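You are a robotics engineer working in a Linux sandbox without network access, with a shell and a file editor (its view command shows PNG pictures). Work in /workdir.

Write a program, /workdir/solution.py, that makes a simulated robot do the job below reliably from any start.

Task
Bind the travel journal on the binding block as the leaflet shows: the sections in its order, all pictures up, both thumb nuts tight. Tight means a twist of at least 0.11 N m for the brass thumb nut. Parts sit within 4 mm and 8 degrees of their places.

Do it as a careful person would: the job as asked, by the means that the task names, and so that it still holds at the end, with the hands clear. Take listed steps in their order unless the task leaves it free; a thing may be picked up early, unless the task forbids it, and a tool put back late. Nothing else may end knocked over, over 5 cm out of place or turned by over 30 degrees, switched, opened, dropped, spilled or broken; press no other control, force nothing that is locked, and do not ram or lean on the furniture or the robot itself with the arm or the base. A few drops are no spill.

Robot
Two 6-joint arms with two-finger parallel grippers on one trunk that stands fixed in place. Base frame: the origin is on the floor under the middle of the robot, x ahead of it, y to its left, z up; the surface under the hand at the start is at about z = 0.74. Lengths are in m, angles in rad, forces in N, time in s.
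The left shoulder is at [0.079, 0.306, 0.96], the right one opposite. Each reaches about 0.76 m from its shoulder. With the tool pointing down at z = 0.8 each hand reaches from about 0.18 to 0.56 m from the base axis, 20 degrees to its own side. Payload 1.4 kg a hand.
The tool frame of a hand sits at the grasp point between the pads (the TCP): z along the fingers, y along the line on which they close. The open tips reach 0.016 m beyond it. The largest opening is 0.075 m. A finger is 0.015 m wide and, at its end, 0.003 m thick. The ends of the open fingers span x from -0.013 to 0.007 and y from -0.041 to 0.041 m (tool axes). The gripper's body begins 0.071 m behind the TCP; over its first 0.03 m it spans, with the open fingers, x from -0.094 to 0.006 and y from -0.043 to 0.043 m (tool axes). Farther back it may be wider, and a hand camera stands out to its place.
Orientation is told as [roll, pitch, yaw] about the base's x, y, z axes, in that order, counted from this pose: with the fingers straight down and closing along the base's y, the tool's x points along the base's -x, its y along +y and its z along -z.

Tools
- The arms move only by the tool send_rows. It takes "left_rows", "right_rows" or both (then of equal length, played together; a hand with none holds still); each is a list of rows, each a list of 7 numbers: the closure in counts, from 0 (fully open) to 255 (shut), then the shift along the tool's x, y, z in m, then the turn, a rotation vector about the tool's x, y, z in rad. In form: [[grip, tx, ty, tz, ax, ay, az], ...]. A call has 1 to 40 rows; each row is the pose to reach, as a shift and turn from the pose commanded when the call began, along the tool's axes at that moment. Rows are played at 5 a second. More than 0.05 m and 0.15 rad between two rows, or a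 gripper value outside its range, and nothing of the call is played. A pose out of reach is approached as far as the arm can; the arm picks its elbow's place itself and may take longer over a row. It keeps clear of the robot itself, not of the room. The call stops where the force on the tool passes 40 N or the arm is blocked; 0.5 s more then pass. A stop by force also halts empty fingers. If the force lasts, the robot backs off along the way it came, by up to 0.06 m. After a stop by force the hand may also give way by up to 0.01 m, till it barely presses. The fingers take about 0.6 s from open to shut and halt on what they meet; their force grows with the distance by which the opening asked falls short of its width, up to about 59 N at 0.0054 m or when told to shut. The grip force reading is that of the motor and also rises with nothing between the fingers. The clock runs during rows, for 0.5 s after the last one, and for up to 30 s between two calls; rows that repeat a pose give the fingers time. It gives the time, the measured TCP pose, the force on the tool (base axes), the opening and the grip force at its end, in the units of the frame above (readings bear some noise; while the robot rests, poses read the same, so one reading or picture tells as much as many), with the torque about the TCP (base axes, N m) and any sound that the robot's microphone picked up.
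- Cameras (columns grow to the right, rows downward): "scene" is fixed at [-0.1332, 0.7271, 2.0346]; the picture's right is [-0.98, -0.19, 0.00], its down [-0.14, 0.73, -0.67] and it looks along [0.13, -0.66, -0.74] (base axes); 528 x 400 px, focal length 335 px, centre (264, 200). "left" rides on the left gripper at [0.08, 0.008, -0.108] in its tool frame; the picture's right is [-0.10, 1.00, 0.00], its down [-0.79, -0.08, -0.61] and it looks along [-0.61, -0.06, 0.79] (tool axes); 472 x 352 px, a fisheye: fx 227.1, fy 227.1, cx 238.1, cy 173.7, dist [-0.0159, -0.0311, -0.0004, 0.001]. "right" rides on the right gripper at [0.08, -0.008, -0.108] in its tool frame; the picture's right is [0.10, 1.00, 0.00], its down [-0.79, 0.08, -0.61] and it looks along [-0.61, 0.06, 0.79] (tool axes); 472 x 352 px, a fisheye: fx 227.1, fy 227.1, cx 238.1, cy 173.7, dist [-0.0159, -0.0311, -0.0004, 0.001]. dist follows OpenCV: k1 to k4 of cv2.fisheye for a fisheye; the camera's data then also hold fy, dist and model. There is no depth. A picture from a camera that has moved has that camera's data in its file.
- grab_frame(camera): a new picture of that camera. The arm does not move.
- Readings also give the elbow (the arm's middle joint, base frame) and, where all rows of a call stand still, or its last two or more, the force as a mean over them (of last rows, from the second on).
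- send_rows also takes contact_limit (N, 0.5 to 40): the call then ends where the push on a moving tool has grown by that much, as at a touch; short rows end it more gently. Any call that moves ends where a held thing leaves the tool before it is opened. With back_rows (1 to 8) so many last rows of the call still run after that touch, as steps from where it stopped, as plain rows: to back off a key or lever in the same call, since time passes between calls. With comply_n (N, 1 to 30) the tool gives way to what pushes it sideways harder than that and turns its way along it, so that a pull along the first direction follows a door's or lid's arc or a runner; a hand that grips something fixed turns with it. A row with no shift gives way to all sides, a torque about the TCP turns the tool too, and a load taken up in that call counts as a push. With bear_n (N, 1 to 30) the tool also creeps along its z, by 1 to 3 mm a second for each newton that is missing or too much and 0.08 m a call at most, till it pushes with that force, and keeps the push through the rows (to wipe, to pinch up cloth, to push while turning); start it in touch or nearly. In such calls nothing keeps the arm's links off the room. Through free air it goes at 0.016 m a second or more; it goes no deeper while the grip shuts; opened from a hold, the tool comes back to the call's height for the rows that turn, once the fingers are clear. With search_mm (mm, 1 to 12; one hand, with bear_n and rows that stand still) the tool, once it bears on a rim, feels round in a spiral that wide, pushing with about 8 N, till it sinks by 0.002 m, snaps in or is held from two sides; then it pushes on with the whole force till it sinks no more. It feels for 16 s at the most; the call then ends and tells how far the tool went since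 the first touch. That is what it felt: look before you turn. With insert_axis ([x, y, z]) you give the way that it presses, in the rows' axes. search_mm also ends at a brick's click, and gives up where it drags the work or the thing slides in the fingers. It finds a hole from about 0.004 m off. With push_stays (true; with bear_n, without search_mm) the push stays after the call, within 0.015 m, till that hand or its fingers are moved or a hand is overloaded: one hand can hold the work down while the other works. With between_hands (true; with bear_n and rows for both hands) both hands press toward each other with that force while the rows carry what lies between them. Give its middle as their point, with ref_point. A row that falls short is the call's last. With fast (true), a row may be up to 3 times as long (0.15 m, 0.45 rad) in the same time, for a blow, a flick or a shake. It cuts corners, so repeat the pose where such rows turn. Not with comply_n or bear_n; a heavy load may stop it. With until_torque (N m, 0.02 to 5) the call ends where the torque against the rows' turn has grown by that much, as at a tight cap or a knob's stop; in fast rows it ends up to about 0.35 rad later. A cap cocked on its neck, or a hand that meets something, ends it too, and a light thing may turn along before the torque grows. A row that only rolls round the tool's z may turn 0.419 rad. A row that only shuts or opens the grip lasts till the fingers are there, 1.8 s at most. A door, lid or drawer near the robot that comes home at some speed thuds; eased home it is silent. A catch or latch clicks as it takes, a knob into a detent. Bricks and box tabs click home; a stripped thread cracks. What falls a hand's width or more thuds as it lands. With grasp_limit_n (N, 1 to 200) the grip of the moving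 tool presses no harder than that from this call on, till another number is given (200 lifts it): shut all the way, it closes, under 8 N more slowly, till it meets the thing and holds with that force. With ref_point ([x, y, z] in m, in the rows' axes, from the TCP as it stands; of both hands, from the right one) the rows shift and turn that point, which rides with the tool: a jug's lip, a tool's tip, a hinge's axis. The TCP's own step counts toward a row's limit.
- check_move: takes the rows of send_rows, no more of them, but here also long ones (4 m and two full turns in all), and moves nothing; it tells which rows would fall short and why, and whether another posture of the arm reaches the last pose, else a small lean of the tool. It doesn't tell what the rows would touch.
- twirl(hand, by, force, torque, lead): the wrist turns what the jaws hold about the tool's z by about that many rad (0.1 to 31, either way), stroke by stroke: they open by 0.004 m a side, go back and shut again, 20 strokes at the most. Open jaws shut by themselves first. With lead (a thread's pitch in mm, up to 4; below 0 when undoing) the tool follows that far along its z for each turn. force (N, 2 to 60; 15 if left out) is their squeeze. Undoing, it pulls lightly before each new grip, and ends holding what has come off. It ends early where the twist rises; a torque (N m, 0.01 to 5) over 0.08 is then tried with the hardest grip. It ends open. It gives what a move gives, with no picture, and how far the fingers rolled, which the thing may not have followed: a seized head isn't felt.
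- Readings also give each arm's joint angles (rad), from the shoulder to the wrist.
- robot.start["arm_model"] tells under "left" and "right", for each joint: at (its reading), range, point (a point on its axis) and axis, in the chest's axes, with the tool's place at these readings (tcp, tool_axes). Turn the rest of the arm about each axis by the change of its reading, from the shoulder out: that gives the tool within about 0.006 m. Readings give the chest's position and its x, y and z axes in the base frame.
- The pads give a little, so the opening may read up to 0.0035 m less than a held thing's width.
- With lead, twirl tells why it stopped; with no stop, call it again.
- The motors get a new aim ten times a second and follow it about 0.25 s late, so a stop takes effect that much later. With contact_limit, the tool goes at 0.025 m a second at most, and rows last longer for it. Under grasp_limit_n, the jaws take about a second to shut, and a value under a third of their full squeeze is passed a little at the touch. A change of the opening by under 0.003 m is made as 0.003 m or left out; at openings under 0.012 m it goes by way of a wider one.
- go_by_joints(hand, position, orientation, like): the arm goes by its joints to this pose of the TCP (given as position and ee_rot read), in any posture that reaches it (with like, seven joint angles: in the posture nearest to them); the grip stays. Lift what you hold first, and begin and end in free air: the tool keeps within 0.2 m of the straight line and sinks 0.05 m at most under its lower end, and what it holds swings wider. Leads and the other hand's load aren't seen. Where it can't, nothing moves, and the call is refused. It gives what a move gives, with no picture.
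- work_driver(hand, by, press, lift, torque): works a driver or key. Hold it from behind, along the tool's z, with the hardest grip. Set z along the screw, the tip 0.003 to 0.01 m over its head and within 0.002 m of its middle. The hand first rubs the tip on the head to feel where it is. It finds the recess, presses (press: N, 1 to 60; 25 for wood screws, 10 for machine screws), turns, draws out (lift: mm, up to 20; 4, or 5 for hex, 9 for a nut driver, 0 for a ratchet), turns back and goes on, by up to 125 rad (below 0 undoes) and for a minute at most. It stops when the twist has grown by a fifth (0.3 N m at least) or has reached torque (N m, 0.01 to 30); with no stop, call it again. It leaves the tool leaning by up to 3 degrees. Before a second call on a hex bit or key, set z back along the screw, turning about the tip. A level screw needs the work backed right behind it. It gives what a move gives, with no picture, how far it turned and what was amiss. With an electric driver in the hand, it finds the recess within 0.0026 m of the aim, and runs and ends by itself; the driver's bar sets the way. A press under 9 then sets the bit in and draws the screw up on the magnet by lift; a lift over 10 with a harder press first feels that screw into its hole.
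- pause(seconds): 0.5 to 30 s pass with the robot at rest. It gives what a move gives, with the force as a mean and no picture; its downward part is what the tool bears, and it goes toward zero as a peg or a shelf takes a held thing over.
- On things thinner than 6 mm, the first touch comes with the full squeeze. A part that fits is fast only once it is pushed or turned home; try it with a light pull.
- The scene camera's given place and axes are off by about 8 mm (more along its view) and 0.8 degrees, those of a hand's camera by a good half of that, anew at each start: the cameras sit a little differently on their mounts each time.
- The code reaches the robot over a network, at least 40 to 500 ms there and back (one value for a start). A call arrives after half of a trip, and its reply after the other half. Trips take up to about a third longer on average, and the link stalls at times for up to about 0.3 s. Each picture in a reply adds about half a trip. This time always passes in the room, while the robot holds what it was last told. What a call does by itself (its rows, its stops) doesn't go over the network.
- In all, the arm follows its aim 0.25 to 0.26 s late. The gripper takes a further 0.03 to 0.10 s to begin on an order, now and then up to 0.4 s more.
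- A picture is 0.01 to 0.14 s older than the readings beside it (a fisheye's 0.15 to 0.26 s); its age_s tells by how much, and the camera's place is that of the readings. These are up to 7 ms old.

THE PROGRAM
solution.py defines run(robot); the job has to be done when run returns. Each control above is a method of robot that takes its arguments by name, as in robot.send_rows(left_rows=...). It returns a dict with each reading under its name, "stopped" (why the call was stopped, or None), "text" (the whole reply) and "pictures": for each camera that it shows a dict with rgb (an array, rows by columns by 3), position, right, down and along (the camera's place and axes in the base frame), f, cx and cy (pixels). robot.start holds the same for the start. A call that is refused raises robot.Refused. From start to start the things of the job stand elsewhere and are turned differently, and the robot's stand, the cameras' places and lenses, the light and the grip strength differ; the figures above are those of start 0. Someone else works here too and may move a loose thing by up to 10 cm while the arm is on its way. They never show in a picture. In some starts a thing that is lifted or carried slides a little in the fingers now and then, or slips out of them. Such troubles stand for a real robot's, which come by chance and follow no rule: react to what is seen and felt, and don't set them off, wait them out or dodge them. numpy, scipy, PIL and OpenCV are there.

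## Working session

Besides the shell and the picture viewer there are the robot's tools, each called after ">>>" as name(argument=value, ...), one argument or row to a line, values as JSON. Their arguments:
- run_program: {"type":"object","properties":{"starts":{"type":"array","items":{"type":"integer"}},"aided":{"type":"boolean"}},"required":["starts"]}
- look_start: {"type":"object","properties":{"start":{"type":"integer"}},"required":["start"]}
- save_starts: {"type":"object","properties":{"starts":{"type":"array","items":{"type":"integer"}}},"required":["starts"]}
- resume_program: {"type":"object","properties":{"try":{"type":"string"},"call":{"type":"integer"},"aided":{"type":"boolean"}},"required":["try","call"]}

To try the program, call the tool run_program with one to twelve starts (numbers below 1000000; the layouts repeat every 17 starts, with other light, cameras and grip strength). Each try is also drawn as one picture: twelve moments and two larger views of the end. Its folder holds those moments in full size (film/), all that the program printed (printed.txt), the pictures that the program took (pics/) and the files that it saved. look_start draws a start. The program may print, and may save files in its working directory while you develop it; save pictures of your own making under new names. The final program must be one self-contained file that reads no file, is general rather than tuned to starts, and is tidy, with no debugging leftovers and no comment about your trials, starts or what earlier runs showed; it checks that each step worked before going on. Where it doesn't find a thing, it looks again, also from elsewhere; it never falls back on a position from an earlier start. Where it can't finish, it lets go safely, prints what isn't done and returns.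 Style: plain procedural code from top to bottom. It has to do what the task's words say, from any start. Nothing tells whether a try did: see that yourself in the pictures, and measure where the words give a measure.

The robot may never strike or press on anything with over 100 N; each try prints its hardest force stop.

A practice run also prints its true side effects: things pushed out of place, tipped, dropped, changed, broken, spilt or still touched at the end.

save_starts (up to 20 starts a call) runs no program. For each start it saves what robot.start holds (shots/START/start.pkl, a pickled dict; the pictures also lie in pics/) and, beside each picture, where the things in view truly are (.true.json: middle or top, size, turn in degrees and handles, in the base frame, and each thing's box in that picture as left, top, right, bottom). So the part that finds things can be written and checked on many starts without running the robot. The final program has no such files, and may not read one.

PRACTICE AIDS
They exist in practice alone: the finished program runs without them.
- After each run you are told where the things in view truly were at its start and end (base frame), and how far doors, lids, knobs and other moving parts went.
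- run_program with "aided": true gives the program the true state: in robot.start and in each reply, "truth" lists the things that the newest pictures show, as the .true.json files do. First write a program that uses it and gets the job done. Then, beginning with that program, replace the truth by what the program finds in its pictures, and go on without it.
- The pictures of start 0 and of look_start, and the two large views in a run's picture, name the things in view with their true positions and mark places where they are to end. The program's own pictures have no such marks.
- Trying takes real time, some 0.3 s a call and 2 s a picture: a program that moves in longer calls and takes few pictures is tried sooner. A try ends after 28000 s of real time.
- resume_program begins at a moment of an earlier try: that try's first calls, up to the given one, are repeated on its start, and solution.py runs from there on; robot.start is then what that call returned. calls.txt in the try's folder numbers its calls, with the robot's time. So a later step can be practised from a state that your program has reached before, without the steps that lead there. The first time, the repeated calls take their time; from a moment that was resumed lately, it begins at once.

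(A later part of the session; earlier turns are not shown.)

View /workdir/runs/022_start5/film.png

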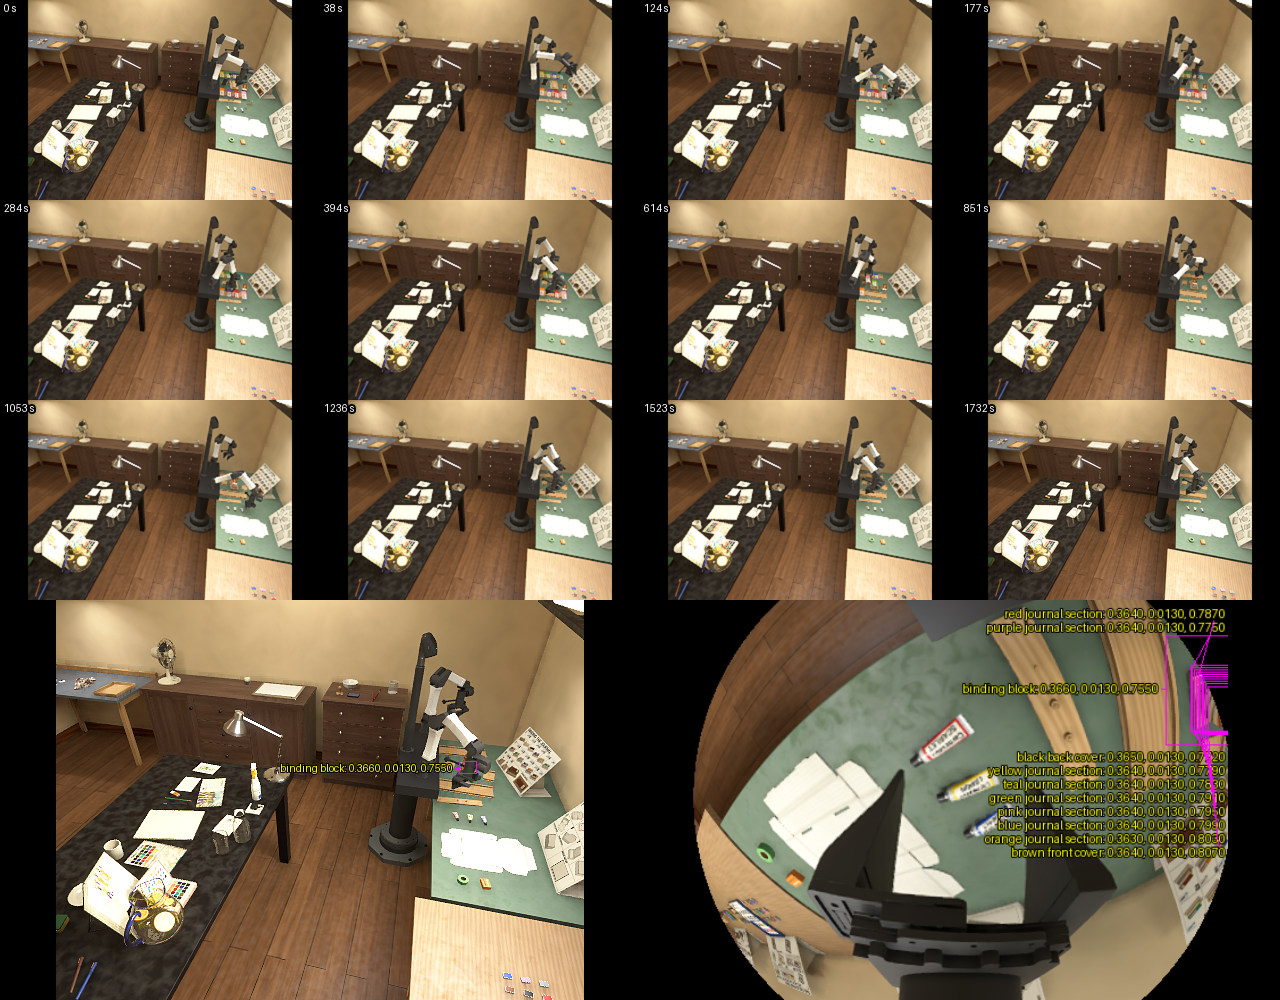

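```bash
cd /workdir && cat src/55_grasps.py
```

```text
# ---------------------------------------------------------------- choosing a grasp

PAD_POINT = np.array([-0.001, 0, 0.0105])
GRIP_FORCE = {"plate": 25, "bar": 25, "washer": 15, "nut": 15}


def grasp(point, yaw, tilt, roll, width, cost=0.0, lowest=None, spare=0.013):
    """A tool pose in an upright frame with the pads' ends round a point; the higher fingertip may be set to a height."""
    R = hand_turn(yaw, tilt, roll)
    T = pose(point - R @ PAD_POINT, R)
    if lowest is not None:
        tips = [apply(T, [(0.005, y, TIP_DEPTH), (-0.0058, y, TIP_DEPTH)])[:, 2].min() for y in (width / 2, -width / 2)]
        T = shifted(T, UP * (lowest - max(tips)))
    return Record(T=T, point=np.array(point, float), width=width, gap=min(width + spare, FULL_OPENING), cost=cost, tilt=tilt)


def plate_grasps(name):
    """Grasps across the plate's width, by its long edges; the shallow ones are for a plate on a flat top."""
    grasps = []
    for yaw in (0, np.pi):
        for u in (-0.073, -0.033, -0.018, 0, 0.018, 0.033, 0.073):
            for tilt in np.radians((-33, -24, -12, 0, 12, 24, 33, 39)):
                cost = abs(u + 0.015) * 8 + 0.6 * abs(tilt) + (0.7 if yaw else 0) + (abs(u) > 0.05)
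                grasps.append(grasp((u, 0, 0), yaw, tilt, 0, 2 * PLATE_HALF[1], cost + 3 + 3 * abs(tilt), 0.0005 - thickness(name)))
                for roll in np.radians((0, -3, 3, -6, 6, -9, 9, -12, 12)):
                    lowest = -thickness(name) - 0.002 - 0.002 * abs(np.sin(tilt)) + 0.01 * abs(roll)
                    grasps.append(grasp((u, 0, 0), yaw, tilt, roll, 2 * PLATE_HALF[1], cost + 9 * abs(roll), lowest))
    return grasps


def bar_grasps():
    """Grasps across both posts of the standing bar, or by one of them."""
    tilts = np.radians(np.arange(-32, 57, 8))
    both = [grasp((0, 0, 0.04), yaw, tilt, roll, 2 * (POST_Y + POST_RADIUS), abs(tilt - 0.15) + 9 * abs(roll), spare=0.018)
            for yaw in (0, np.pi) for tilt in tilts for roll in (0, -0.08, 0.08)]
    return both + [grasp((0, y, 0.04), yaw, tilt, 0, 2 * POST_RADIUS, 2 + abs(tilt), spare=0.016)
                   for y in (POST_Y, -POST_Y) for yaw in np.arange(12) * np.pi / 6 for tilt in tilts]


def ring_grasps(radius, lowest):
    """Grasps across a standing nut or washer."""
    return [grasp((0, 0, 0), yaw, tilt, roll, 2 * radius, 1.5 * abs(tilt) + 9 * abs(roll), lowest)
            for yaw in np.arange(24) * np.pi / 12 for tilt in np.radians((-20, -10, 0, 10, 20, 30, 37, 43, 48))
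            for roll in ((0, -0.15, 0.15) if tilt > 0.6 else (0,))]


def lying_grasps(name, T):
    """Grasps along the level y axis of a bar or nut that lies on its side; round one post or a nut, they may roll far."""
    floor = TABLE_Z + T[2, 3] - table_height(T, kind_of(name))
    rolls = np.radians((0, -10, 10, -20, 20, -30, 30))
    holds = [((0, 0, 0), 2 * NUT_RADIUS, 0, rolls[:5])]
    if name == "bar":
        holds = [((0, 0, 0.028), 2 * (POST_Y + POST_RADIUS), 0, (0, -0.07, 0.07))]
        holds += [((0, y, z), 2 * POST_RADIUS, 2, rolls) for y in (POST_Y, -POST_Y) for z in (0.018, 0.03)]
    grasps = []
    for point, width, cost, rolls in holds:
        for side, tilt, roll in product((np.pi / 2, -np.pi / 2), np.radians(np.arange(-35, 46, 5)), rolls):
            g = grasp(apply(T, point), np.arctan2(T[1, 1], T[0, 1]) + side, tilt, roll, width, cost + 4 * abs(roll), spare=0.011)
            g.T = inverse(T) @ shifted(g.T, UP * (floor + 0.0008 - apply(g.T, hand_points(g.gap)[:2 * len(FINGER_HULL)])[:, 2].min()))
            g.point = np.array(point, float)
            if apply(inverse(g.T), point)[2] < TIP_DEPTH - 0.002:
                grasps.append(g)
    return grasps


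def is_lying(T):
    return abs(T[2, 2]) < 0.7


def grasps_for(name, T):
    kind = kind_of(name)
    if kind == "plate":
        return plate_grasps(name)
    if is_lying(T):
        return lying_grasps(name, T)
    if kind == "washer":
        on_peg = abs(T[2, 3] - PEG_Z - WASHER_HEIGHT / 2) < 0.001
        return ring_grasps(WASHER_RADIUS, -0.006 if on_peg else 0.0003 - WASHER_HEIGHT / 2)
    return bar_grasps() if kind == "bar" else ring_grasps(NUT_RADIUS, -0.0045)


def strain(arm, poses, rise, gap=FULL_OPENING):
    """What it costs the arm to be at these poses and a little above them; infinite where it cannot."""
    joints, room = room_at(arm, np.array([shifted(poses, UP * z) for z in (0, rise)]), gap)
    room, bend = room.min(0), joints[..., 2].min(0) - JOINT_LOW[2]
    across = np.maximum(-SIDE[arm.hand] * joints[0, ..., 0] - 0.85, 0)
    return np.where(room < 0, np.inf, 0.6 * np.exp(-np.abs(bend) / 0.25) + 0.5 * np.exp(-np.abs(room) / 0.1) + 12 * across)


def doubts(job, name, T, grasps):
    """What speaks against each grasp: that it failed before, or that the hand comes low over unknown things."""
    poses = T @ np.array([g.T for g in grasps])
    costs = np.zeros(len(grasps))
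    for failed in job.failed_grasps:
        near = np.linalg.norm(poses[:, :3, 3] - failed[:3, 3], axis=1) < 0.012
        costs += 1.5 * near * (np.abs(poses[:, :3, 1] @ failed[:3, 1]) > 0.85) * (poses[:, :3, 2] @ failed[:3, 2] > 0.97)
    if name not in PAINTS and T[2, 3] < table_height(T, kind_of(name)) + 0.003:
        points = apply(poses, hand_points(grasps[0].gap))
        local, corners = apply(inverse(T), points), corners_of(name)
        own = ((local > corners.min(0) - 0.003) & (local < corners.max(0) + 0.003)).all(-1)
        costs += np.minimum(0.1 * ((points[..., 2] < TABLE_Z + 0.021) & ~own & ~is_bare(job, points)).sum(1), 1.5)
    return costs


def arrival_costs(arm, grasps, goals, rise):
    """What it costs the arm to be at each goal with each grasp."""
    poses = np.array([goal.T for goal in goals]) @ np.array([[g.T] for g in grasps])
    slants = np.array([[max(abs(g.tilt) - 0.3, 0)] for g in grasps]) * [goal.slant_cost for goal in goals]
    return strain(arm, poses, rise) + slants + [goal.cost for goal in goals]


def plan_move(job, name, T, grasps, goals, rise, arms=None):
    """The cheapest arm, grasp and goal that take a thing from pose T (None if it is held) to one of the goals, or None."""
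    if not goals or not grasps:
        return None
    arms = arms or list(job.arms.values())
    holds = np.array([g.T for g in grasps])
    own_costs = np.array([g.cost for g in grasps]) + (0 if T is None else doubts(job, name, T, grasps))
    costs = np.full((len(arms), len(grasps), len(goals)), np.inf)
    for k, arm in enumerate(arms):
        first = own_costs + (0 if T is None else strain(arm, T @ holds, 0.015))
        able = np.flatnonzero(np.isfinite(first))
        if len(able):
            costs[k, able] = first[able, None] + arrival_costs(arm, [grasps[i] for i in able], goals, rise)
    boxes, fitting, tests = obstacles(job, [name]), {}, 0
    first_boxes = obstacles(job) if name == "bar" else boxes
    for index in np.argsort(costs, axis=None)[:np.isfinite(costs).sum()]:
        k, i, j = np.unravel_index(index, costs.shape)
        if i not in fitting:
            fitting[i] = T is None or hand_fits(first_boxes, T @ holds[i], grasps[i].gap)
        tests += fitting[i]
        if fitting[i] and hand_fits(boxes, goals[j].T @ holds[i], grasps[i].gap):
            return Record(arm=arms[k], grasp=grasps[i], goal=goals[j], cost=costs[k, i, j])
        if tests > 3000:
            break
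    return None


def goal_at(T, cost=0.0, slant_cost=0.0, floor=None):
    """A pose to bring a thing to; floor is the height of what it is put down on, if it is a stop on the way."""
    return Record(T=T, cost=cost, slant_cost=slant_cost, floor=floor)


def outline_points(name):
    return np.vstack([border(low[0], high[0], low[1], high[1], 0.008) + (0, 0, z)
                      for low, high in boxes_of(name) for z in np.linspace(low[2], high[2], 2 + int((high[2] - low[2]) / 0.01))])


def spare_places(job, name, T):
    """Goals where a thing can be put down to be taken anew; those between the arms come first."""
    boxes = obstacles(job, [name], rests=False)
    empty = [rest for rest in job.rests.values() if clearance(boxes, apply(rest, patch(-0.085, 0.085, -0.028, 0.028, 0.014) + 0.002 * UP)).min() > 0.005]
    if name in PAINTS:
        return [goal_at(rest @ flat_pose(0, 0, thickness(name) + 0.001, yaw), floor=REST_Z) for rest in empty for yaw in (0, np.pi)]
    size = 0.05 if name == "bar" else 0.03
    room = cv2.distanceTransform(np.pad(job.bare > 0, 1).astype(np.uint8), cv2.DIST_L2, 5)[1:-1, 1:-1] * TABLE_CELL
    points = TABLE_POINTS[::4, ::4][(room > size)[::4, ::4]]
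    points = list(points[clearance(obstacles(job, [name]), points) > size]) + [rest[:3, 3] + (TRAY_Z - REST_Z) * UP for rest in empty]
    chosen = []
    for point in sorted(points, key=lambda p: np.hypot(p[0] - 0.35, p[1]))[:600]:
        if point[0] > 0.24 and all(np.linalg.norm(point - other) > 0.05 for other in chosen):
            chosen.append(point)
    stances = [(np.eye(4), 0)]
    if is_lying(T):
        stances = [(pose(R=turn((0, lean + flip, 0))), 3 * abs(lean)) for lean in (0, -0.15, 0.15, -0.3, 0.3)
                   for flip in ((0,) if name == "bar" else (0, np.pi))] + [(pose(R=(LYING_BAR if name == "bar" else LYING_NUT)[:3, :3]), 4)]
    goals = []
    for point in chosen[:14]:
        for stance, cost in stances:
            height = 0.005 - apply(stance, corners_of(name))[:, 2].min()
            goals += [goal_at(flat_pose(*(point + UP * height), yaw) @ stance, cost + np.hypot(point[0] - 0.35, point[1]), floor=point[2])
                      for yaw in np.arange(18) * np.pi / 9]
    return goals


def upright(T):
    """The pose that a thing takes when it is stood down from this one."""
    return levelled(T @ pose(R=turn((0, np.pi * (T[2, 2] < 0), 0))), T[2, 3])


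def stops_for(job, name, T, goals, rise):
    """The spare places, each with what it will cost to go on from there to one of the goals."""
    stops = spare_places(job, name, T)
    if not stops:
        return stops
    grasps = grasps_for(name, np.eye(4))
    holds, onward = np.array([g.T for g in grasps]), np.full(len(stops), 7.0)
    places, index = np.unique(np.round([upright(stop.T)[:2].ravel() for stop in stops], 2), axis=0, return_index=True, return_inverse=True)[1:]
    starts = np.array([upright(stops[k].T) for k in places])
    for arm in job.arms.values():
        ends = [g.cost for g in grasps] + arrival_costs(arm, grasps, goals, rise).min(1)
        best = np.argsort(ends)[:60]
        onward = np.minimum(onward, (ends[best] + strain(arm, starts[:, None] @ holds[best], 0.015)).min(1)[index.ravel()])
    for stop, cost in zip(stops, onward):
        stop.cost += 1.3 + (4 if is_lying(stop.T) else cost)
    return stops


# ---------------------------------------------------------------- sliding far things nearer

FINGER_ROOM = 0.018


def borne(job, T):
    """Whether a plate's middle is well over the rails of the rests."""
    offsets = [v for u, v, _ in (apply(inverse(rest), T[:3, 3]) for rest in job.rests.values()) if abs(u) < 0.025 and abs(v) < 0.1]
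    return bool(offsets) and min(offsets) < 0.02 and max(offsets) > -0.02


def pushed(T, contact, direction, length):
    """Where a plate gets to when a point of it is pushed along, as friction spread over it makes it turn."""
    for _ in range(int(round(length / 0.0025))):
        lever = T[:3, :3] @ contact
        spin = UP * np.cross(lever, 0.0025 * direction)[2] / (0.052 ** 2 + lever @ lever)
        T = nudged(T, np.r_[0.0025 * direction - np.cross(spin, lever), spin])
    return T


def free_way(job, name, contact, direction, length):
    """How far a thing can be pushed, and the loose plate that has to go ahead of it, if there is one."""
    T = job.things[name].T
    racked = name in PAINTS and borne(job, T)
    movable = [other for other, thing in job.things.items() if racked and other in PAINTS and other != name and thing.on_block is None
               and abs((thing.T[:3, 3] - T[:3, 3]) @ T[:3, 0]) < 0.03 and 0 < (thing.T[:3, 3] - T[:3, 3]) @ direction < 0.25]
    boxes, corners = obstacles(job, [name] + movable, rests=not racked), corners_of(name)
    way = 0.0
    for step in np.arange(0.005, length + 0.005, 0.005):
        moved = pushed(T, contact, direction, step)
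        ahead = apply(moved, outline_points(name)) + (0.014 if racked else 0.003) * direction
        new = clearance(Record(into=inverse(T)[None], low=corners.min(0) - 0.005, high=corners.max(0) + 0.005), ahead) > 0
        if clearance(boxes, ahead).min() < 0.001:
            break
        if not (borne(job, moved) if racked else is_bare(job, ahead[new]).sum() >= 0.95 * new.sum()):
            break
        way = step
    return way, min(movable, key=lambda other: distance(job.things[other].T, T), default=None)


def plan_slide(job, name):
    """The slide that brings a thing nearest to a handy distance from the robot, or None.

    A plate on a short rest cannot go far; one of its ends is swung round instead.
    """
    T = job.things[name].T
    middle = apply(T, corners_of(name).mean(0))
    arm = min(job.arms.values(), key=lambda arm: bearing(arm, middle)[1])

    def shortfall(point):
        return max(bearing(arm, point)[1] - (0.51 if name in PAINTS else 0.56), 0.243 - point[0])

    angle = 0.0 if middle[0] < 0.243 else bearing(arm, middle)[0] + np.pi
    directions = [turn((0, 0, angle + off))[:, 0] for off in (0, 0.35, -0.35, 0.7, -0.7)]
    contact, length = np.zeros(3), min(shortfall(middle) / 0.9, 0.15)
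    if name in PAINTS and borne(job, T):
        wanted = directions[0]
        directions = [unit(T[:3, 1] * (1, 1, 0)) * np.sign(T[:3, 1] @ wanted)]
        if not borne(job, shifted(T, min(length, 0.045) * directions[0])):
            contact, length = np.array([0.07 * np.sign(T[:3, 0] @ wanted), 0, 0]), min(length, 0.04)
    options = []
    for direction in directions if shortfall(middle) > 0.01 else ():
        way, _ = free_way(job, name, contact, direction, length)
        options.append(Record(contact=contact, direction=direction, length=way, short=shortfall(middle + way * direction)))
    return min((option for option in options if option.length > 0.008), key=lambda option: option.short, default=None)


def plan_hook(job, name, contact, direction, length):
    """The arm, and the poses between which its shut fingertips push a thing from behind."""
    T = job.things[name].T
    points = apply(T, outline_points(name))
    middle = apply(T, contact + (0, 0, 0.014 * (name == "bar")))
    in_line = np.abs((points - middle) @ np.cross(direction, UP)) < 0.012
    behind = -((points[in_line] - middle) @ direction).min()
    bottom, top = points[in_line, 2].min(), points[in_line, 2].max()
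    boxes, options = obstacles(job, [name]), []
    for lean, yaw, (depth, margin, cost) in product(np.radians(np.arange(0, 59, 3)), (np.pi / 2, -np.pi / 2),
                                                    ((1, 0.005, 0), (0.65, 0.001, 1))):
        R = turn(-lean * np.cross(direction, UP)) @ hand_turn(np.arctan2(-direction[1], -direction[0]) + yaw, 0)
        hull = hand_points(0) @ R.T
        height = top - depth * (top - max(bottom - 0.001, TABLE_Z + 0.002)) - hull[:, 2].min()
        front = (hull[hull[:, 2] + height < top + 0.001] @ direction).max()
        touch = np.r_[middle[:2], height] - (behind + front) * direction
        first, last = pose(touch - margin * direction, R), pose(touch + length * direction, R)
        options += [Record(arm=arm, first=first, last=last, cost=cost + 2 * lean + strain(arm, np.array([first, last]), 0.01, 0).sum())
                    for arm in job.arms.values()]
    for option in sorted(options, key=lambda option: option.cost):
        if np.isfinite(option.cost) and all(hand_fits(boxes, P, 0) for P in (option.first, option.last)):
            return option
    return None
```

```bash
cd /workdir && grep -n "checkpoint\|!!" runs/022_start5/trace.txt | awk '{printf "%s:%s(%s) ", $5,$2,$3} END {print ""}'; grep "!!" runs/022_start5/trace.txt; n=$(grep -n "checkpoint 11" runs/022_start5/trace.txt | cut -d: -f1); m=$(grep -n "checkpoint 17" runs/022_start5/trace.txt | cut -d: -f1); sed -n "${n},${m}p" runs/022_start5/trace.txt | grep -v "fit_outline\|settle\|see_posts" | cut -c1-130 | awk '/swing/ {s=s" "$NF; next} {if (s!="") print "   swing:" s; s=""; print}'
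```

```text
checkpoint:38(101) checkpoint:116(234) checkpoint:136(268) checkpoint:156(310) lay_plate::189(413) checkpoint:212(456) checkpoint:228(489) checkpoint:259(546) checkpoint:277(586) checkpoint:310(646) checkpoint:330(688) checkpoint:360(752) checkpoint:377(792) checkpoint:428(878) checkpoint:471(951) checkpoint:515(1032) checkpoint:558(1107) checkpoint:571(1140) checkpoint:684(1424) checkpoint:780(1667) checkpoint:791(1691) checkpoint:803(1721) checkpoint:807(1732) checkpoint:807(1732) 
 189    413  !! lay_plate: the left arm was stopped: stopped in row 9 (left hand): the held thing left the tool; the commanded pose is now the measured one
 377    792 ## checkpoint 11
 377    792 put_washer first washer [-73.  18.   0.]
 377    792  inspect_small first washer
 380    801   fit_small  -> fit s0.91 v1.00 m0.91 <336.1 -349.9 758.6 y-0.0 l0.0>
 382    808   fit_small  -> fit s0.33 v1.00 m0.33 <342.8 -356.8 742.2 y-0.0 l0.0>
 382    808   inspect_small -> True
 382    808  plan_move  -> R c0.3 p[0. 0. 0.] t0 r0 y60
 382    808  pick first washer R c0.3 p[0. 0. 0.] t0 r0 y60
 384    813   fit_small  -> fit s1.00 v1.00 m1.00 <336.5 -350.1 758.3 y0.0 l0.0>
 384    813   see first washer -> <336.5 -350.1 758.3 y0.0 l0.0>
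 389    822   shut -> 16.8
 391    824   see_held  -> 0.001196
 391    824   pick -> True
 394    834  see_held  -> 0.001339
 394    834  see block 0.15 -> <364.8 12.6 769.4 y-89.1 l0.0>
 400    841  see_held  -> 0.0002707
 401    844  lower  -> 0.007671
 403    847  see_held  -> 0.0001097
 403    847  see block 0.15 -> <365.1 12.8 770.2 y-89.2 l0.0>
 409    853  see_held  -> 0.001646
 415    860  see_held  -> 0.0001916
 416    863  lower  -> 0.005831
 418    865  see_held  -> 0.0002103
 418    865  see block 0.15 -> <365.4 12.8 770.5 y-89.1 l0.0>
 424    872  see_held  -> 2.79e-05
 425    875  lower  -> 0.002993
 428    878  fit_small  -> fit s0.85 v1.00 m0.81 <382.0 87.6 813.4 y-89.3 l0.0>
 428    878 ## checkpoint 12
 428    878 put_washer second washer [-73. -18.   0.]
 428    878  inspect_small second washer
 430    884   fit_small  -> fit s0.91 v1.00 m0.90 <287.1 -352.9 758.6 y0.0 l0.0>
 432    891   fit_small  -> fit s0.27 v1.00 m0.27 <292.6 -360.2 742.4 y0.0 l0.0>
 432    891   inspect_small -> True
 432    891  plan_move  -> R c0.1 p[0. 0. 0.] t0 r0 y-15
 432    891  pick second washer R c0.1 p[0. 0. 0.] t0 r0 y-15
 434    897   fit_small  -> fit s0.91 v1.00 m0.87 <286.5 -352.7 758.3 y0.0 l0.0>
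 434    897   see second washer -> <286.5 -352.7 758.3 y0.0 l0.0>
 439    905   shut -> 16.1
 441    907   see_held  -> 0.001121
 441    907   pick -> True
 443    914  see_held  -> 0.000194
 443    914  see block 0.15 -> <365.1 12.1 769.7 y-89.1 l0.0>
 449    921  see_held  -> 0.000209
 450    924  lower  -> 0.004647
 452    926  see_held  -> 0.0001627
 452    926  see block 0.15 -> <365.0 12.8 770.3 y-89.0 l0.0>
 458    932  see_held  -> 0.00017
 459    936  lower  -> 0.006428
 461    938  see_held  -> 0.0001392
 461    938  see block 0.15 -> <365.4 12.7 770.1 y-89.1 l0.0>
 467    945  see_held  -> 0.0001286
 468    948  lower  -> 0.00187
 471    951  fit_small  -> fit s0.82 v1.00 m0.65 <346.2 86.5 813.1 y-89.2 l0.0>
 471    951 ## checkpoint 13
 471    951 put_nut first nut [-73.  18.   0.]
 471    951  inspect_small first nut
 473    956   fit_small  -> fit s0.87 v1.00 m0.87 <231.2 -68.3 747.9 y-0.3 l0.0>
 476    968   fit_small  -> fit s0.79 v1.00 m0.71 <233.6 -67.2 749.5 y-0.1 l0.0>
 476    968   inspect_small -> True
 476    968  plan_move  -> R c0.4 p[0. 0. 0.] t0 r0 y-45
 476    968  pick first nut R c0.4 p[0. 0. 0.] t0 r0 y-45
 479    980   fit_small  -> fit s0.89 v1.00 m0.75 <232.3 -67.9 747.2 y-0.1 l0.0>
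 479    980   see first nut -> <232.3 -67.9 747.2 y-0.1 l0.0>
 483    987   shut -> 15.0
 485    989   see_held  -> 0.0001764
 485    989   pick -> True
 487    996  see_held  -> 8.196e-05
 487    996  see block 0.15 -> <365.0 12.7 769.5 y-89.1 l0.0>
 493   1002  see_held  -> 4.503e-05
 494   1005  lower  -> 0.005037
 496   1007  see_held  -> 5.766e-05
 496   1007  see block 0.15 -> <364.7 13.3 770.5 y-89.0 l0.0>
 502   1014  see_held  -> 6.13e-05
 503   1017  lower  -> 0.006267
 505   1019  see_held  -> 7.052e-05
 505   1019  see block 0.15 -> <364.7 13.0 770.2 y-89.0 l0.0>
 511   1026  see_held  -> 8.293e-05
 512   1028  lower  -> 0.00148
 515   1032  fit_small  -> fit s0.89 v1.00 m0.89 <382.3 87.0 828.5 y-88.9 l0.0>
 515   1032 ## checkpoint 14
 515   1032 put_nut second nut [-73. -18.   0.]
 515   1032  inspect_small second nut
 517   1039   fit_small  -> fit s0.95 v1.00 m0.95 <469.9 -458.6 747.4 y0.3 l0.0>
 519   1046   fit_small  -> fit s0.87 v1.00 m0.87 <468.7 -460.8 748.4 y0.1 l0.0>
 519   1046   inspect_small -> True
 519   1046  plan_move  -> R c0.2 p[0. 0. 0.] t0 r0 y-75
 519   1046  pick second nut R c0.2 p[0. 0. 0.] t0 r0 y-75
 521   1053   fit_small  -> fit s0.91 v0.89 m0.91 <470.2 -459.2 747.2 y0.5 l0.0>
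 521   1053   see second nut -> <470.2 -459.2 747.2 y0.5 l0.0>
 526   1062   shut -> 15.3
 528   1064   see_held  -> 0.001074
 528   1064   pick -> True
 530   1072  see_held  -> 0.0002001
 530   1072  see block 0.15 -> <365.5 11.9 769.7 y-89.0 l0.0>
 536   1078  see_held  -> 7.709e-05
 537   1081  lower  -> 0.006273
 539   1083  see_held  -> 0.0004124
 539   1083  see block 0.15 -> <365.0 12.9 770.5 y-89.2 l0.0>
 545   1090  see_held  -> 0.00025
 546   1092  lower  -> 0.005831
 548   1094  see_held  -> 0.0002907
 548   1094  see block 0.15 -> <365.3 12.6 770.5 y-89.1 l0.0>
 554   1101  see_held  -> 0.0002807
 555   1104  lower  -> 0.003107
 558   1107  fit_small  -> fit s0.87 v1.00 m0.87 <345.8 86.0 828.8 y-89.3 l0.0>
 558   1107 ## checkpoint 15
 558   1107 square_stack 
 558   1107  find_block 
 561   1116   see block 0.15 -> <365.7 14.0 770.1 y-89.1 l0.0>
 561   1116  plan_move  -> R c0.0 p[60.  0. 12.] t0 r0 y180
 564   1126  see block 0.15 -> <364.5 12.1 769.6 y-89.4 l0.0>
 569   1136  shut -> 56.0
 571   1140 ## checkpoint 16
 571   1140 tighten first nut
 571   1140  find_block 
 574   1150   see block 0.15 -> <365.7 14.5 769.9 y-89.0 l0.0>
 574   1150  plan_strokes  -> L t0 -2.69..1.45
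 576   1156  fit_small  -> fit s0.82 v1.00 m0.82 <382.7 87.7 826.1 y-89.3 l0.0>
 580   1163  shut -> 15.0
 580   1163  grip_nut  -> [383.2  87.3 826. ]
   swing: 0.03 -0.01
 587   1183  shut -> 15.2
 587   1183  grip_nut  -> [382.1  84.9 825.3]
   swing: 0.03 -0.03
 595   1205  shut -> 15.0
 595   1205  grip_nut  -> [382.2  85.2 824.7]
   swing: 0.01 -0.01
 604   1227  shut -> 15.2
 604   1227  grip_nut  -> [382.7  85.4 824. ]
   swing: 0.04 -0.03
 613   1250  shut -> 15.0
 613   1250  grip_nut  -> [381.9  84.9 823.4]
   swing: 0.04 -0.03
 622   1272  shut -> 15.2
 622   1272  grip_nut  -> [382.1  85.2 822.7]
   swing: 0.04 -0.01
 630   1294  shut -> 15.0
 630   1294  grip_nut  -> [382.  85. 822.]
   swing: 0.05 -0.02
 639   1316  shut -> 15.3
 639   1316  grip_nut  -> [382.1  84.9 821.4]
   swing: 0.01 -0.03
 648   1339  shut -> 15.1
 648   1339  grip_nut  -> [382.6  84.7 820.7]
   swing: 0.04 -0.03
 657   1361  shut -> 15.2
 657   1361  grip_nut  -> [382.6  84.6 820.5]
   swing: 0.03 -0.01
 665   1383  shut -> 15.0
 665   1383  grip_nut  -> [382.5  84.5 820.5]
   swing: 0.13 0
 674   1405  shut -> 14.6
 674   1405  grip_nut  -> [382.5  84.6 820.5]
   swing: 0.14 0.13 0.17 0.2 0.25 0.23 0.24 0.31
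 684   1424 ## checkpoint 17
```

```bash
cd /workdir && cat > st.sh <<'E'
# st.sh RUN fromstep tostep : condensed trace between checkpoints
f=runs/$1/trace.txt
n=$(grep -n "checkpoint $2\$" $f | cut -d: -f1); m=$(grep -n "checkpoint $3\$" $f | cut -d: -f1); [ -z "$m" ] && m='$'
sed -n "${n},${m}p" $f | grep -v "fit_outline\|settle\|see_posts${4:+\\|$4}" | cut -c1-125 | awk '/swing/ {s=s" "$NF; next} {if (s!="") print "   swing:" s; s=""; print}'
E
chmod +x st.sh
./st.sh 022_start5 17 19 "shut\|grip_nut" | tr '\n' '|' | sed 's/  */ /g'; echo; echo; ./st.sh 022_start6 11 end "see_held\|see block" | head -90
```

```text
 684 1424 ## checkpoint 17| 684 1424 tighten second nut| 684 1424 find_block | 686 1428 see block 0.15 -> <364.8 12.8 770.5 y-89.1 l0.0>| 686 1428 plan_strokes -> L t0 -2.74..1.40| 688 1435 fit_small -> fit s0.84 v1.00 m0.84 <347.3 86.8 826.1 y-89.3 l0.0>| swing: 0.05 -0.03 0.01 -0.02 0.01 -0.02 0.02 -0.03 0.02 -0.03 0.01 0.03 0.02 0 -0.01 -0.02 0.03 -0.06 0.11 0 0.2 0.2 0.22 0.28| 780 1667 ## checkpoint 18| 780 1667 tighten first nut| 780 1667 find_block | 782 1672 see block 0.15 -> <366.3 12.1 770.2 y-89.1 l0.0>| 782 1672 plan_strokes -> L t0 -2.69..1.45| 784 1679 fit_small -> fit s0.87 v1.00 m0.87 <383.2 86.3 820.6 y-89.3 l0.0>| swing: 0.25 0.3| 791 1691 ## checkpoint 19|

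 272    591 ## checkpoint 11
 272    591 put_washer first washer [-73.  18.   0.]
 272    591  inspect_small first washer
 275    602   fit_small  -> fit s1.00 v1.00 m1.00 <385.5 -288.0 757.5 y0.1 l0.0>
 277    609   fit_small  -> fit s0.39 v1.00 m0.39 <388.8 -294.1 741.9 y0.1 l0.0>
 277    609   inspect_small -> True
 277    609  plan_move  -> R c1.6 p[0. 0. 0.] t-20 r0 y-90
 277    609  pick first washer R c1.6 p[0. 0. 0.] t-20 r0 y-90
 279    617   fit_small  -> fit s0.94 v1.00 m0.94 <385.6 -289.6 757.7 y2.7 l0.0>
 279    617   see first washer -> <385.6 -289.6 757.7 y2.7 l0.0>
 284    626   shut -> 17.2
 286    629   pick -> True
 295    646  lower  -> 0.0001306
 298    649  fit_small  -> fit s0.94 v1.00 m0.94 <428.8 142.3 813.1 y-91.6 l0.0>
 298    649 ## checkpoint 12
 298    649 put_washer second washer [-73. -18.   0.]
 298    649  inspect_small second washer
 300    656   fit_small  -> fit s1.00 v1.00 m1.00 <435.3 -288.1 757.9 y0.0 l0.0>
 302    663   fit_small  -> fit s0.39 v1.00 m0.39 <440.4 -289.4 741.4 y0.0 l0.0>
 302    663   inspect_small -> True
 302    663  plan_move  -> R c1.3 p[0. 0. 0.] t-20 r0 y-90
 302    663  pick second washer R c1.3 p[0. 0. 0.] t-20 r0 y-90
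 304    671   fit_small  -> fit s1.00 v1.00 m1.00 <435.7 -289.4 757.7 y0.0 l0.1>
 304    671   see second washer -> <435.7 -289.4 757.7 y0.0 l0.1>
 306    677   shut -> 17.2
 308    679   pick -> True
 317    696  lower  -> -0.003075
 320    699  fit_small  -> fit s0.94 v1.00 m0.94 <392.2 143.2 814.0 y-91.6 l0.0>
 320    699 ## checkpoint 13
 320    699 put_nut first nut [-73.  18.   0.]
 320    699  inspect_small first nut
 322    706   fit_small  -> fit s0.92 v1.00 m0.92 <320.0 -2.5 748.8 y-0.1 l0.0>
 325    717   fit_small  -> fit s0.92 v1.00 m0.92 <321.2 -2.2 748.7 y-0.5 l0.0>
 325    717   inspect_small -> True
 325    717  plan_move  -> L c0.1 p[0. 0. 0.] t0 r0 y60
 325    717  pick first nut L c0.1 p[0. 0. 0.] t0 r0 y60
 327    724   fit_small  -> fit s0.87 v1.00 m0.87 <321.5 -1.9 747.8 y-0.4 l0.0>
 327    724   see first nut -> <321.5 -1.9 747.8 y-0.4 l0.0>
 333    735   pick -> False
 333    735  inspect_small first nut
 336    746   fit_small  -> fit s0.95 v1.00 m0.66 <320.8 -2.8 747.9 y-0.3 l0.0>
 339    758   fit_small  -> fit s0.00 v1.00 m0.00 <321.8 -2.6 746.5 y-0.2 l0.0>
 342    769   fit_small  -> fit s0.00 v1.00 m0.00 <321.8 -2.6 746.5 y-0.2 l0.0>
 342    769   inspect_small -> True
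 342    769  plan_move  -> L c0.9 p[0. 0. 0.] t0 r0 y45
 342    769  pick first nut L c0.9 p[0. 0. 0.] t0 r0 y45
 345    781   fit_small  -> fit s0.89 v1.00 m0.89 <304.7 -60.4 747.6 y0.1 l0.0>
 345    781   see first nut -> <304.7 -60.4 747.6 y0.1 l0.0>
 350    790   shut -> 15.2
 352    793   pick -> True
 360    813  lower  -> -0.001439
 363    816  fit_small  -> fit s0.84 v1.00 m0.62 <427.7 143.3 828.0 y-91.6 l0.0>
 363    816 ## checkpoint 14
 363    816 put_nut second nut [-73. -18.   0.]
 363    816  inspect_small second nut
 366    827   fit_small  -> fit s0.89 v1.00 m0.89 <260.6 -353.8 747.8 y-0.0 l0.0>
 368    834   fit_small  -> fit s0.97 v1.00 m0.97 <259.7 -355.0 747.9 y-0.6 l0.0>
 368    834   inspect_small -> True
 368    834  plan_move  -> R c1.3 p[0. 0. 0.] t-20 r0 y15
 368    834  pick second nut R c1.3 p[0. 0. 0.] t-20 r0 y15
 370    840   fit_small  -> fit s0.89 v1.00 m0.89 <258.8 -353.7 746.8 y-0.3 l0.0>
 370    840   see second nut -> <258.8 -353.7 746.8 y-0.3 l0.0>
 375    849   shut -> 15.2
 377    852   pick -> True
 396    884  lower  -> -0.001745
 399    888  fit_small  -> fit s0.34 v1.00 m0.00 <392.1 143.2 827.2 y-91.6 l0.0>
 402    897  fit_small  -> fit s0.29 v1.00 m0.00 <392.1 145.1 825.5 y-91.3 l0.0>
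 402    897  !! put_nut: the second nut is not on its post
 402    897 free_hands 
 404    901 put_nut second nut [-73. -18.   0.]
 404    901  inspect_small second nut
 406    906   fit_small  -> fit s0.64 v0.29 m0.02 <394.1 141.5 824.4 y-74.8 l0.3>
 408    910   fit_small  -> fit s0.00 v0.00 m0.00 <392.2 142.5 824.1 y-74.8 l0.2>
 408    910   inspect_small -> False
 416    929  likely_places (,,,) second nut -> (<368.5 126.7 759.3 y-95.8 l90.0>,<398.2 127.3 820.5 y-0.0 l0.0>)
 416    929  inspect_small second nut
 418    935   fit_small  -> fit s0.71 v1.00 m0.71 <368.7 124.6 759.1 y-96.8 l90.0>
 420    942   fit_small  -> fit s0.57 v1.00 m0.00 <369.2 116.3 747.5 y-96.0 l90.0>
 422    946   fit_small  -> fit s0.57 v1.00 m0.50 <370.9 124.0 746.9 y-87.0 l90.0>
 422    946   inspect_small -> False
 422    946  inspect_small second nut
 424    950   fit_small  -> fit s0.59 v0.76 m0.56 <398.0 131.5 821.4 y0.2 l0.0>
 426    954   fit_small  -> fit s0.21 v1.00 m0.00 <405.8 102.0 746.6 y0.2 l0.0>
 428    958   fit_small  -> fit s0.13 v1.00 m0.00 <401.2 96.1 746.4 y0.1 l0.0>
 428    958   inspect_small -> False
 457   1014  likely_places . second nut -> (<368.1 127.3 759.3 y-9.9 l90.0>) (7s cpu)
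 457   1014  inspect_small second nut
 460   1032   fit_small  -> fit s0.86 v1.00 m0.77 <367.6 127.4 758.7 y-2.3 l90.0>
 462   1038   fit_small  -> fit s0.50 v1.00 m0.16 <365.8 127.0 747.7 y6.5 l90.0>
 464   1042   fit_small  -> fit s0.64 v1.00 m0.20 <366.1 125.0 747.5 y-6.1 l89.9>
```

```bash
cd /workdir && ./st.sh 022_start14 11 end "see_held\|see block\|fit_small" | head -70; cat hd.py
```

```text
 276    632 ## checkpoint 11
 276    632 put_washer first washer [-73.  18.   0.]
 276    632  inspect_small first washer
 281    649   inspect_small -> True
 281    649  plan_move  -> R c0.7 p[0. 0. 0.] t-10 r0 y-90
 281    649  pick first washer R c0.7 p[0. 0. 0.] t-10 r0 y-90
 283    658   see first washer -> <380.3 -323.1 758.8 y0.0 l0.0>
 285    664   shut -> 17.3
 287    666   pick -> True
 296    684  lower  -> -0.003447
 299    688 ## checkpoint 12
 299    688 put_washer second washer [-73. -18.   0.]
 299    688  inspect_small second washer
 303    702   inspect_small -> True
 303    702  plan_move  -> R c0.2 p[0. 0. 0.] t0 r0 y-90
 303    702  pick second washer R c0.2 p[0. 0. 0.] t0 r0 y-90
 305    710   see second washer -> <430.1 -321.7 758.8 y0.0 l0.1>
 308    717   shut -> 17.3
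 310    720   pick -> True
 319    738  lower  -> -0.002597
 322    741 ## checkpoint 13
 322    741 put_nut first nut [-73.  18.   0.]
 322    741  inspect_small first nut
 330    774   inspect_small -> False
 340    801  likely_places (,,,) first nut -> (<208.5 -135.2 749.5 y-1.0 l0.0>,<208.5 -135.2 749.5 y-1.0 l0.0>)
 340    801  inspect_small first nut
 348    833   inspect_small -> False
 348    833  inspect_small first nut
 356    866   inspect_small -> False
 386    930  likely_places . first nut -> (<208.5 -135.2 749.5 y0.1 l0.0>,<649.5 98.3 816.5 y-0.0 l0.0>,<208.5 -135.2 749.5 y
 386    930  inspect_small first nut
 394    969   inspect_small -> False
 394    969  inspect_small first nut
 401    989   inspect_small -> False
 401    989  inspect_small first nut
 410   1026   inspect_small -> False
 410   1026  inspect_small first nut
 419   1062   inspect_small -> False
 448   1123  likely_places . first nut -> (<208.1 -135.5 748.5 y-0.1 l0.0>,<208.1 -135.5 748.5 y-0.1 l0.0>,<350.1 67.5 760.3 
 448   1123  inspect_small first nut
 456   1163   inspect_small -> False
 456   1163  inspect_small first nut
 464   1196   inspect_small -> False
 464   1196  inspect_small first nut
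 469   1212   inspect_small -> False
 469   1212  !! put_nut: the first nut is not to be found
 469   1212 free_hands 
 471   1216 put_nut first nut [-73.  18.   0.]
 500   1275  likely_places . first nut -> (<208.5 -134.9 748.5 y-0.7 l0.0>,<208.5 -134.9 748.5 y-0.7 l0.0>,<350.9 68.1 758.3 
 500   1275  inspect_small first nut
 508   1313   inspect_small -> False
 508   1313  inspect_small first nut
 516   1346   inspect_small -> False
 516   1346  inspect_small first nut
 525   1382   inspect_small -> False
 554   1442  likely_places . first nut -> (<208.6 -135.7 749.5 y-0.2 l0.0>,<756.1 43.1 746.5 y-0.0 l0.0>,<208.6 -135.7 749.5 
 554   1442  inspect_small first nut
 562   1482   inspect_small -> False
 562   1482  inspect_small first nut
 563   1488   !! inspect_small: a pose is out of the left arm's reach
 563   1488 free_hands 
 565   1491 put_nut first nut [-73.  18.   0.]
 565   1491  plan_move  -> None
 565   1491  plan_move  -> None
 565   1491  plan_slide first nut -> None
 565   1491  !! put_nut: there is no way to take the first nut
 565   1491 free_hands 
 567   1495 put_nut first nut [-73.  18.   0.]
 567   1495  plan_move  -> None
 567   1495  plan_move  -> None
# hd.py RUN first last: held estimate against truth
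from dv import *
job,V,log=loadviews(sys.argv[1],False)
def tr_of(v,name):
    key={'bar':'post bar','back':'back cover','front':'front cover'}.get(name,name.split()[-1])
    return [t for t in v.truth or [] if key in t['name'] and 'centre' in t]
for v in V:
    if int(sys.argv[2])<=v.n<=int(sys.argv[3]) and v.held:
        name,H=v.held; T=v.T@inverse(v.mount)@H
        c=apply(T,(0,0,.0295) if name=='bar' else (0,0,-.002) if name in PAINTS else (0,0,0))
        ts=sorted(tr_of(v,name),key=lambda t:np.linalg.norm(t['centre']-c))
        if ts: t=ts[0]; print(v.n,v.tag,'est-true',(c-t['centre'])*1e3,'true',np.array(t['centre'])*1e3,t['yaw'],t['tilt'],'est',np.degrees(yaw_of(T)).round(1),'lean',np.degrees(T[:2,2]).round(1),'H',H[:3,3]*1e3)
```

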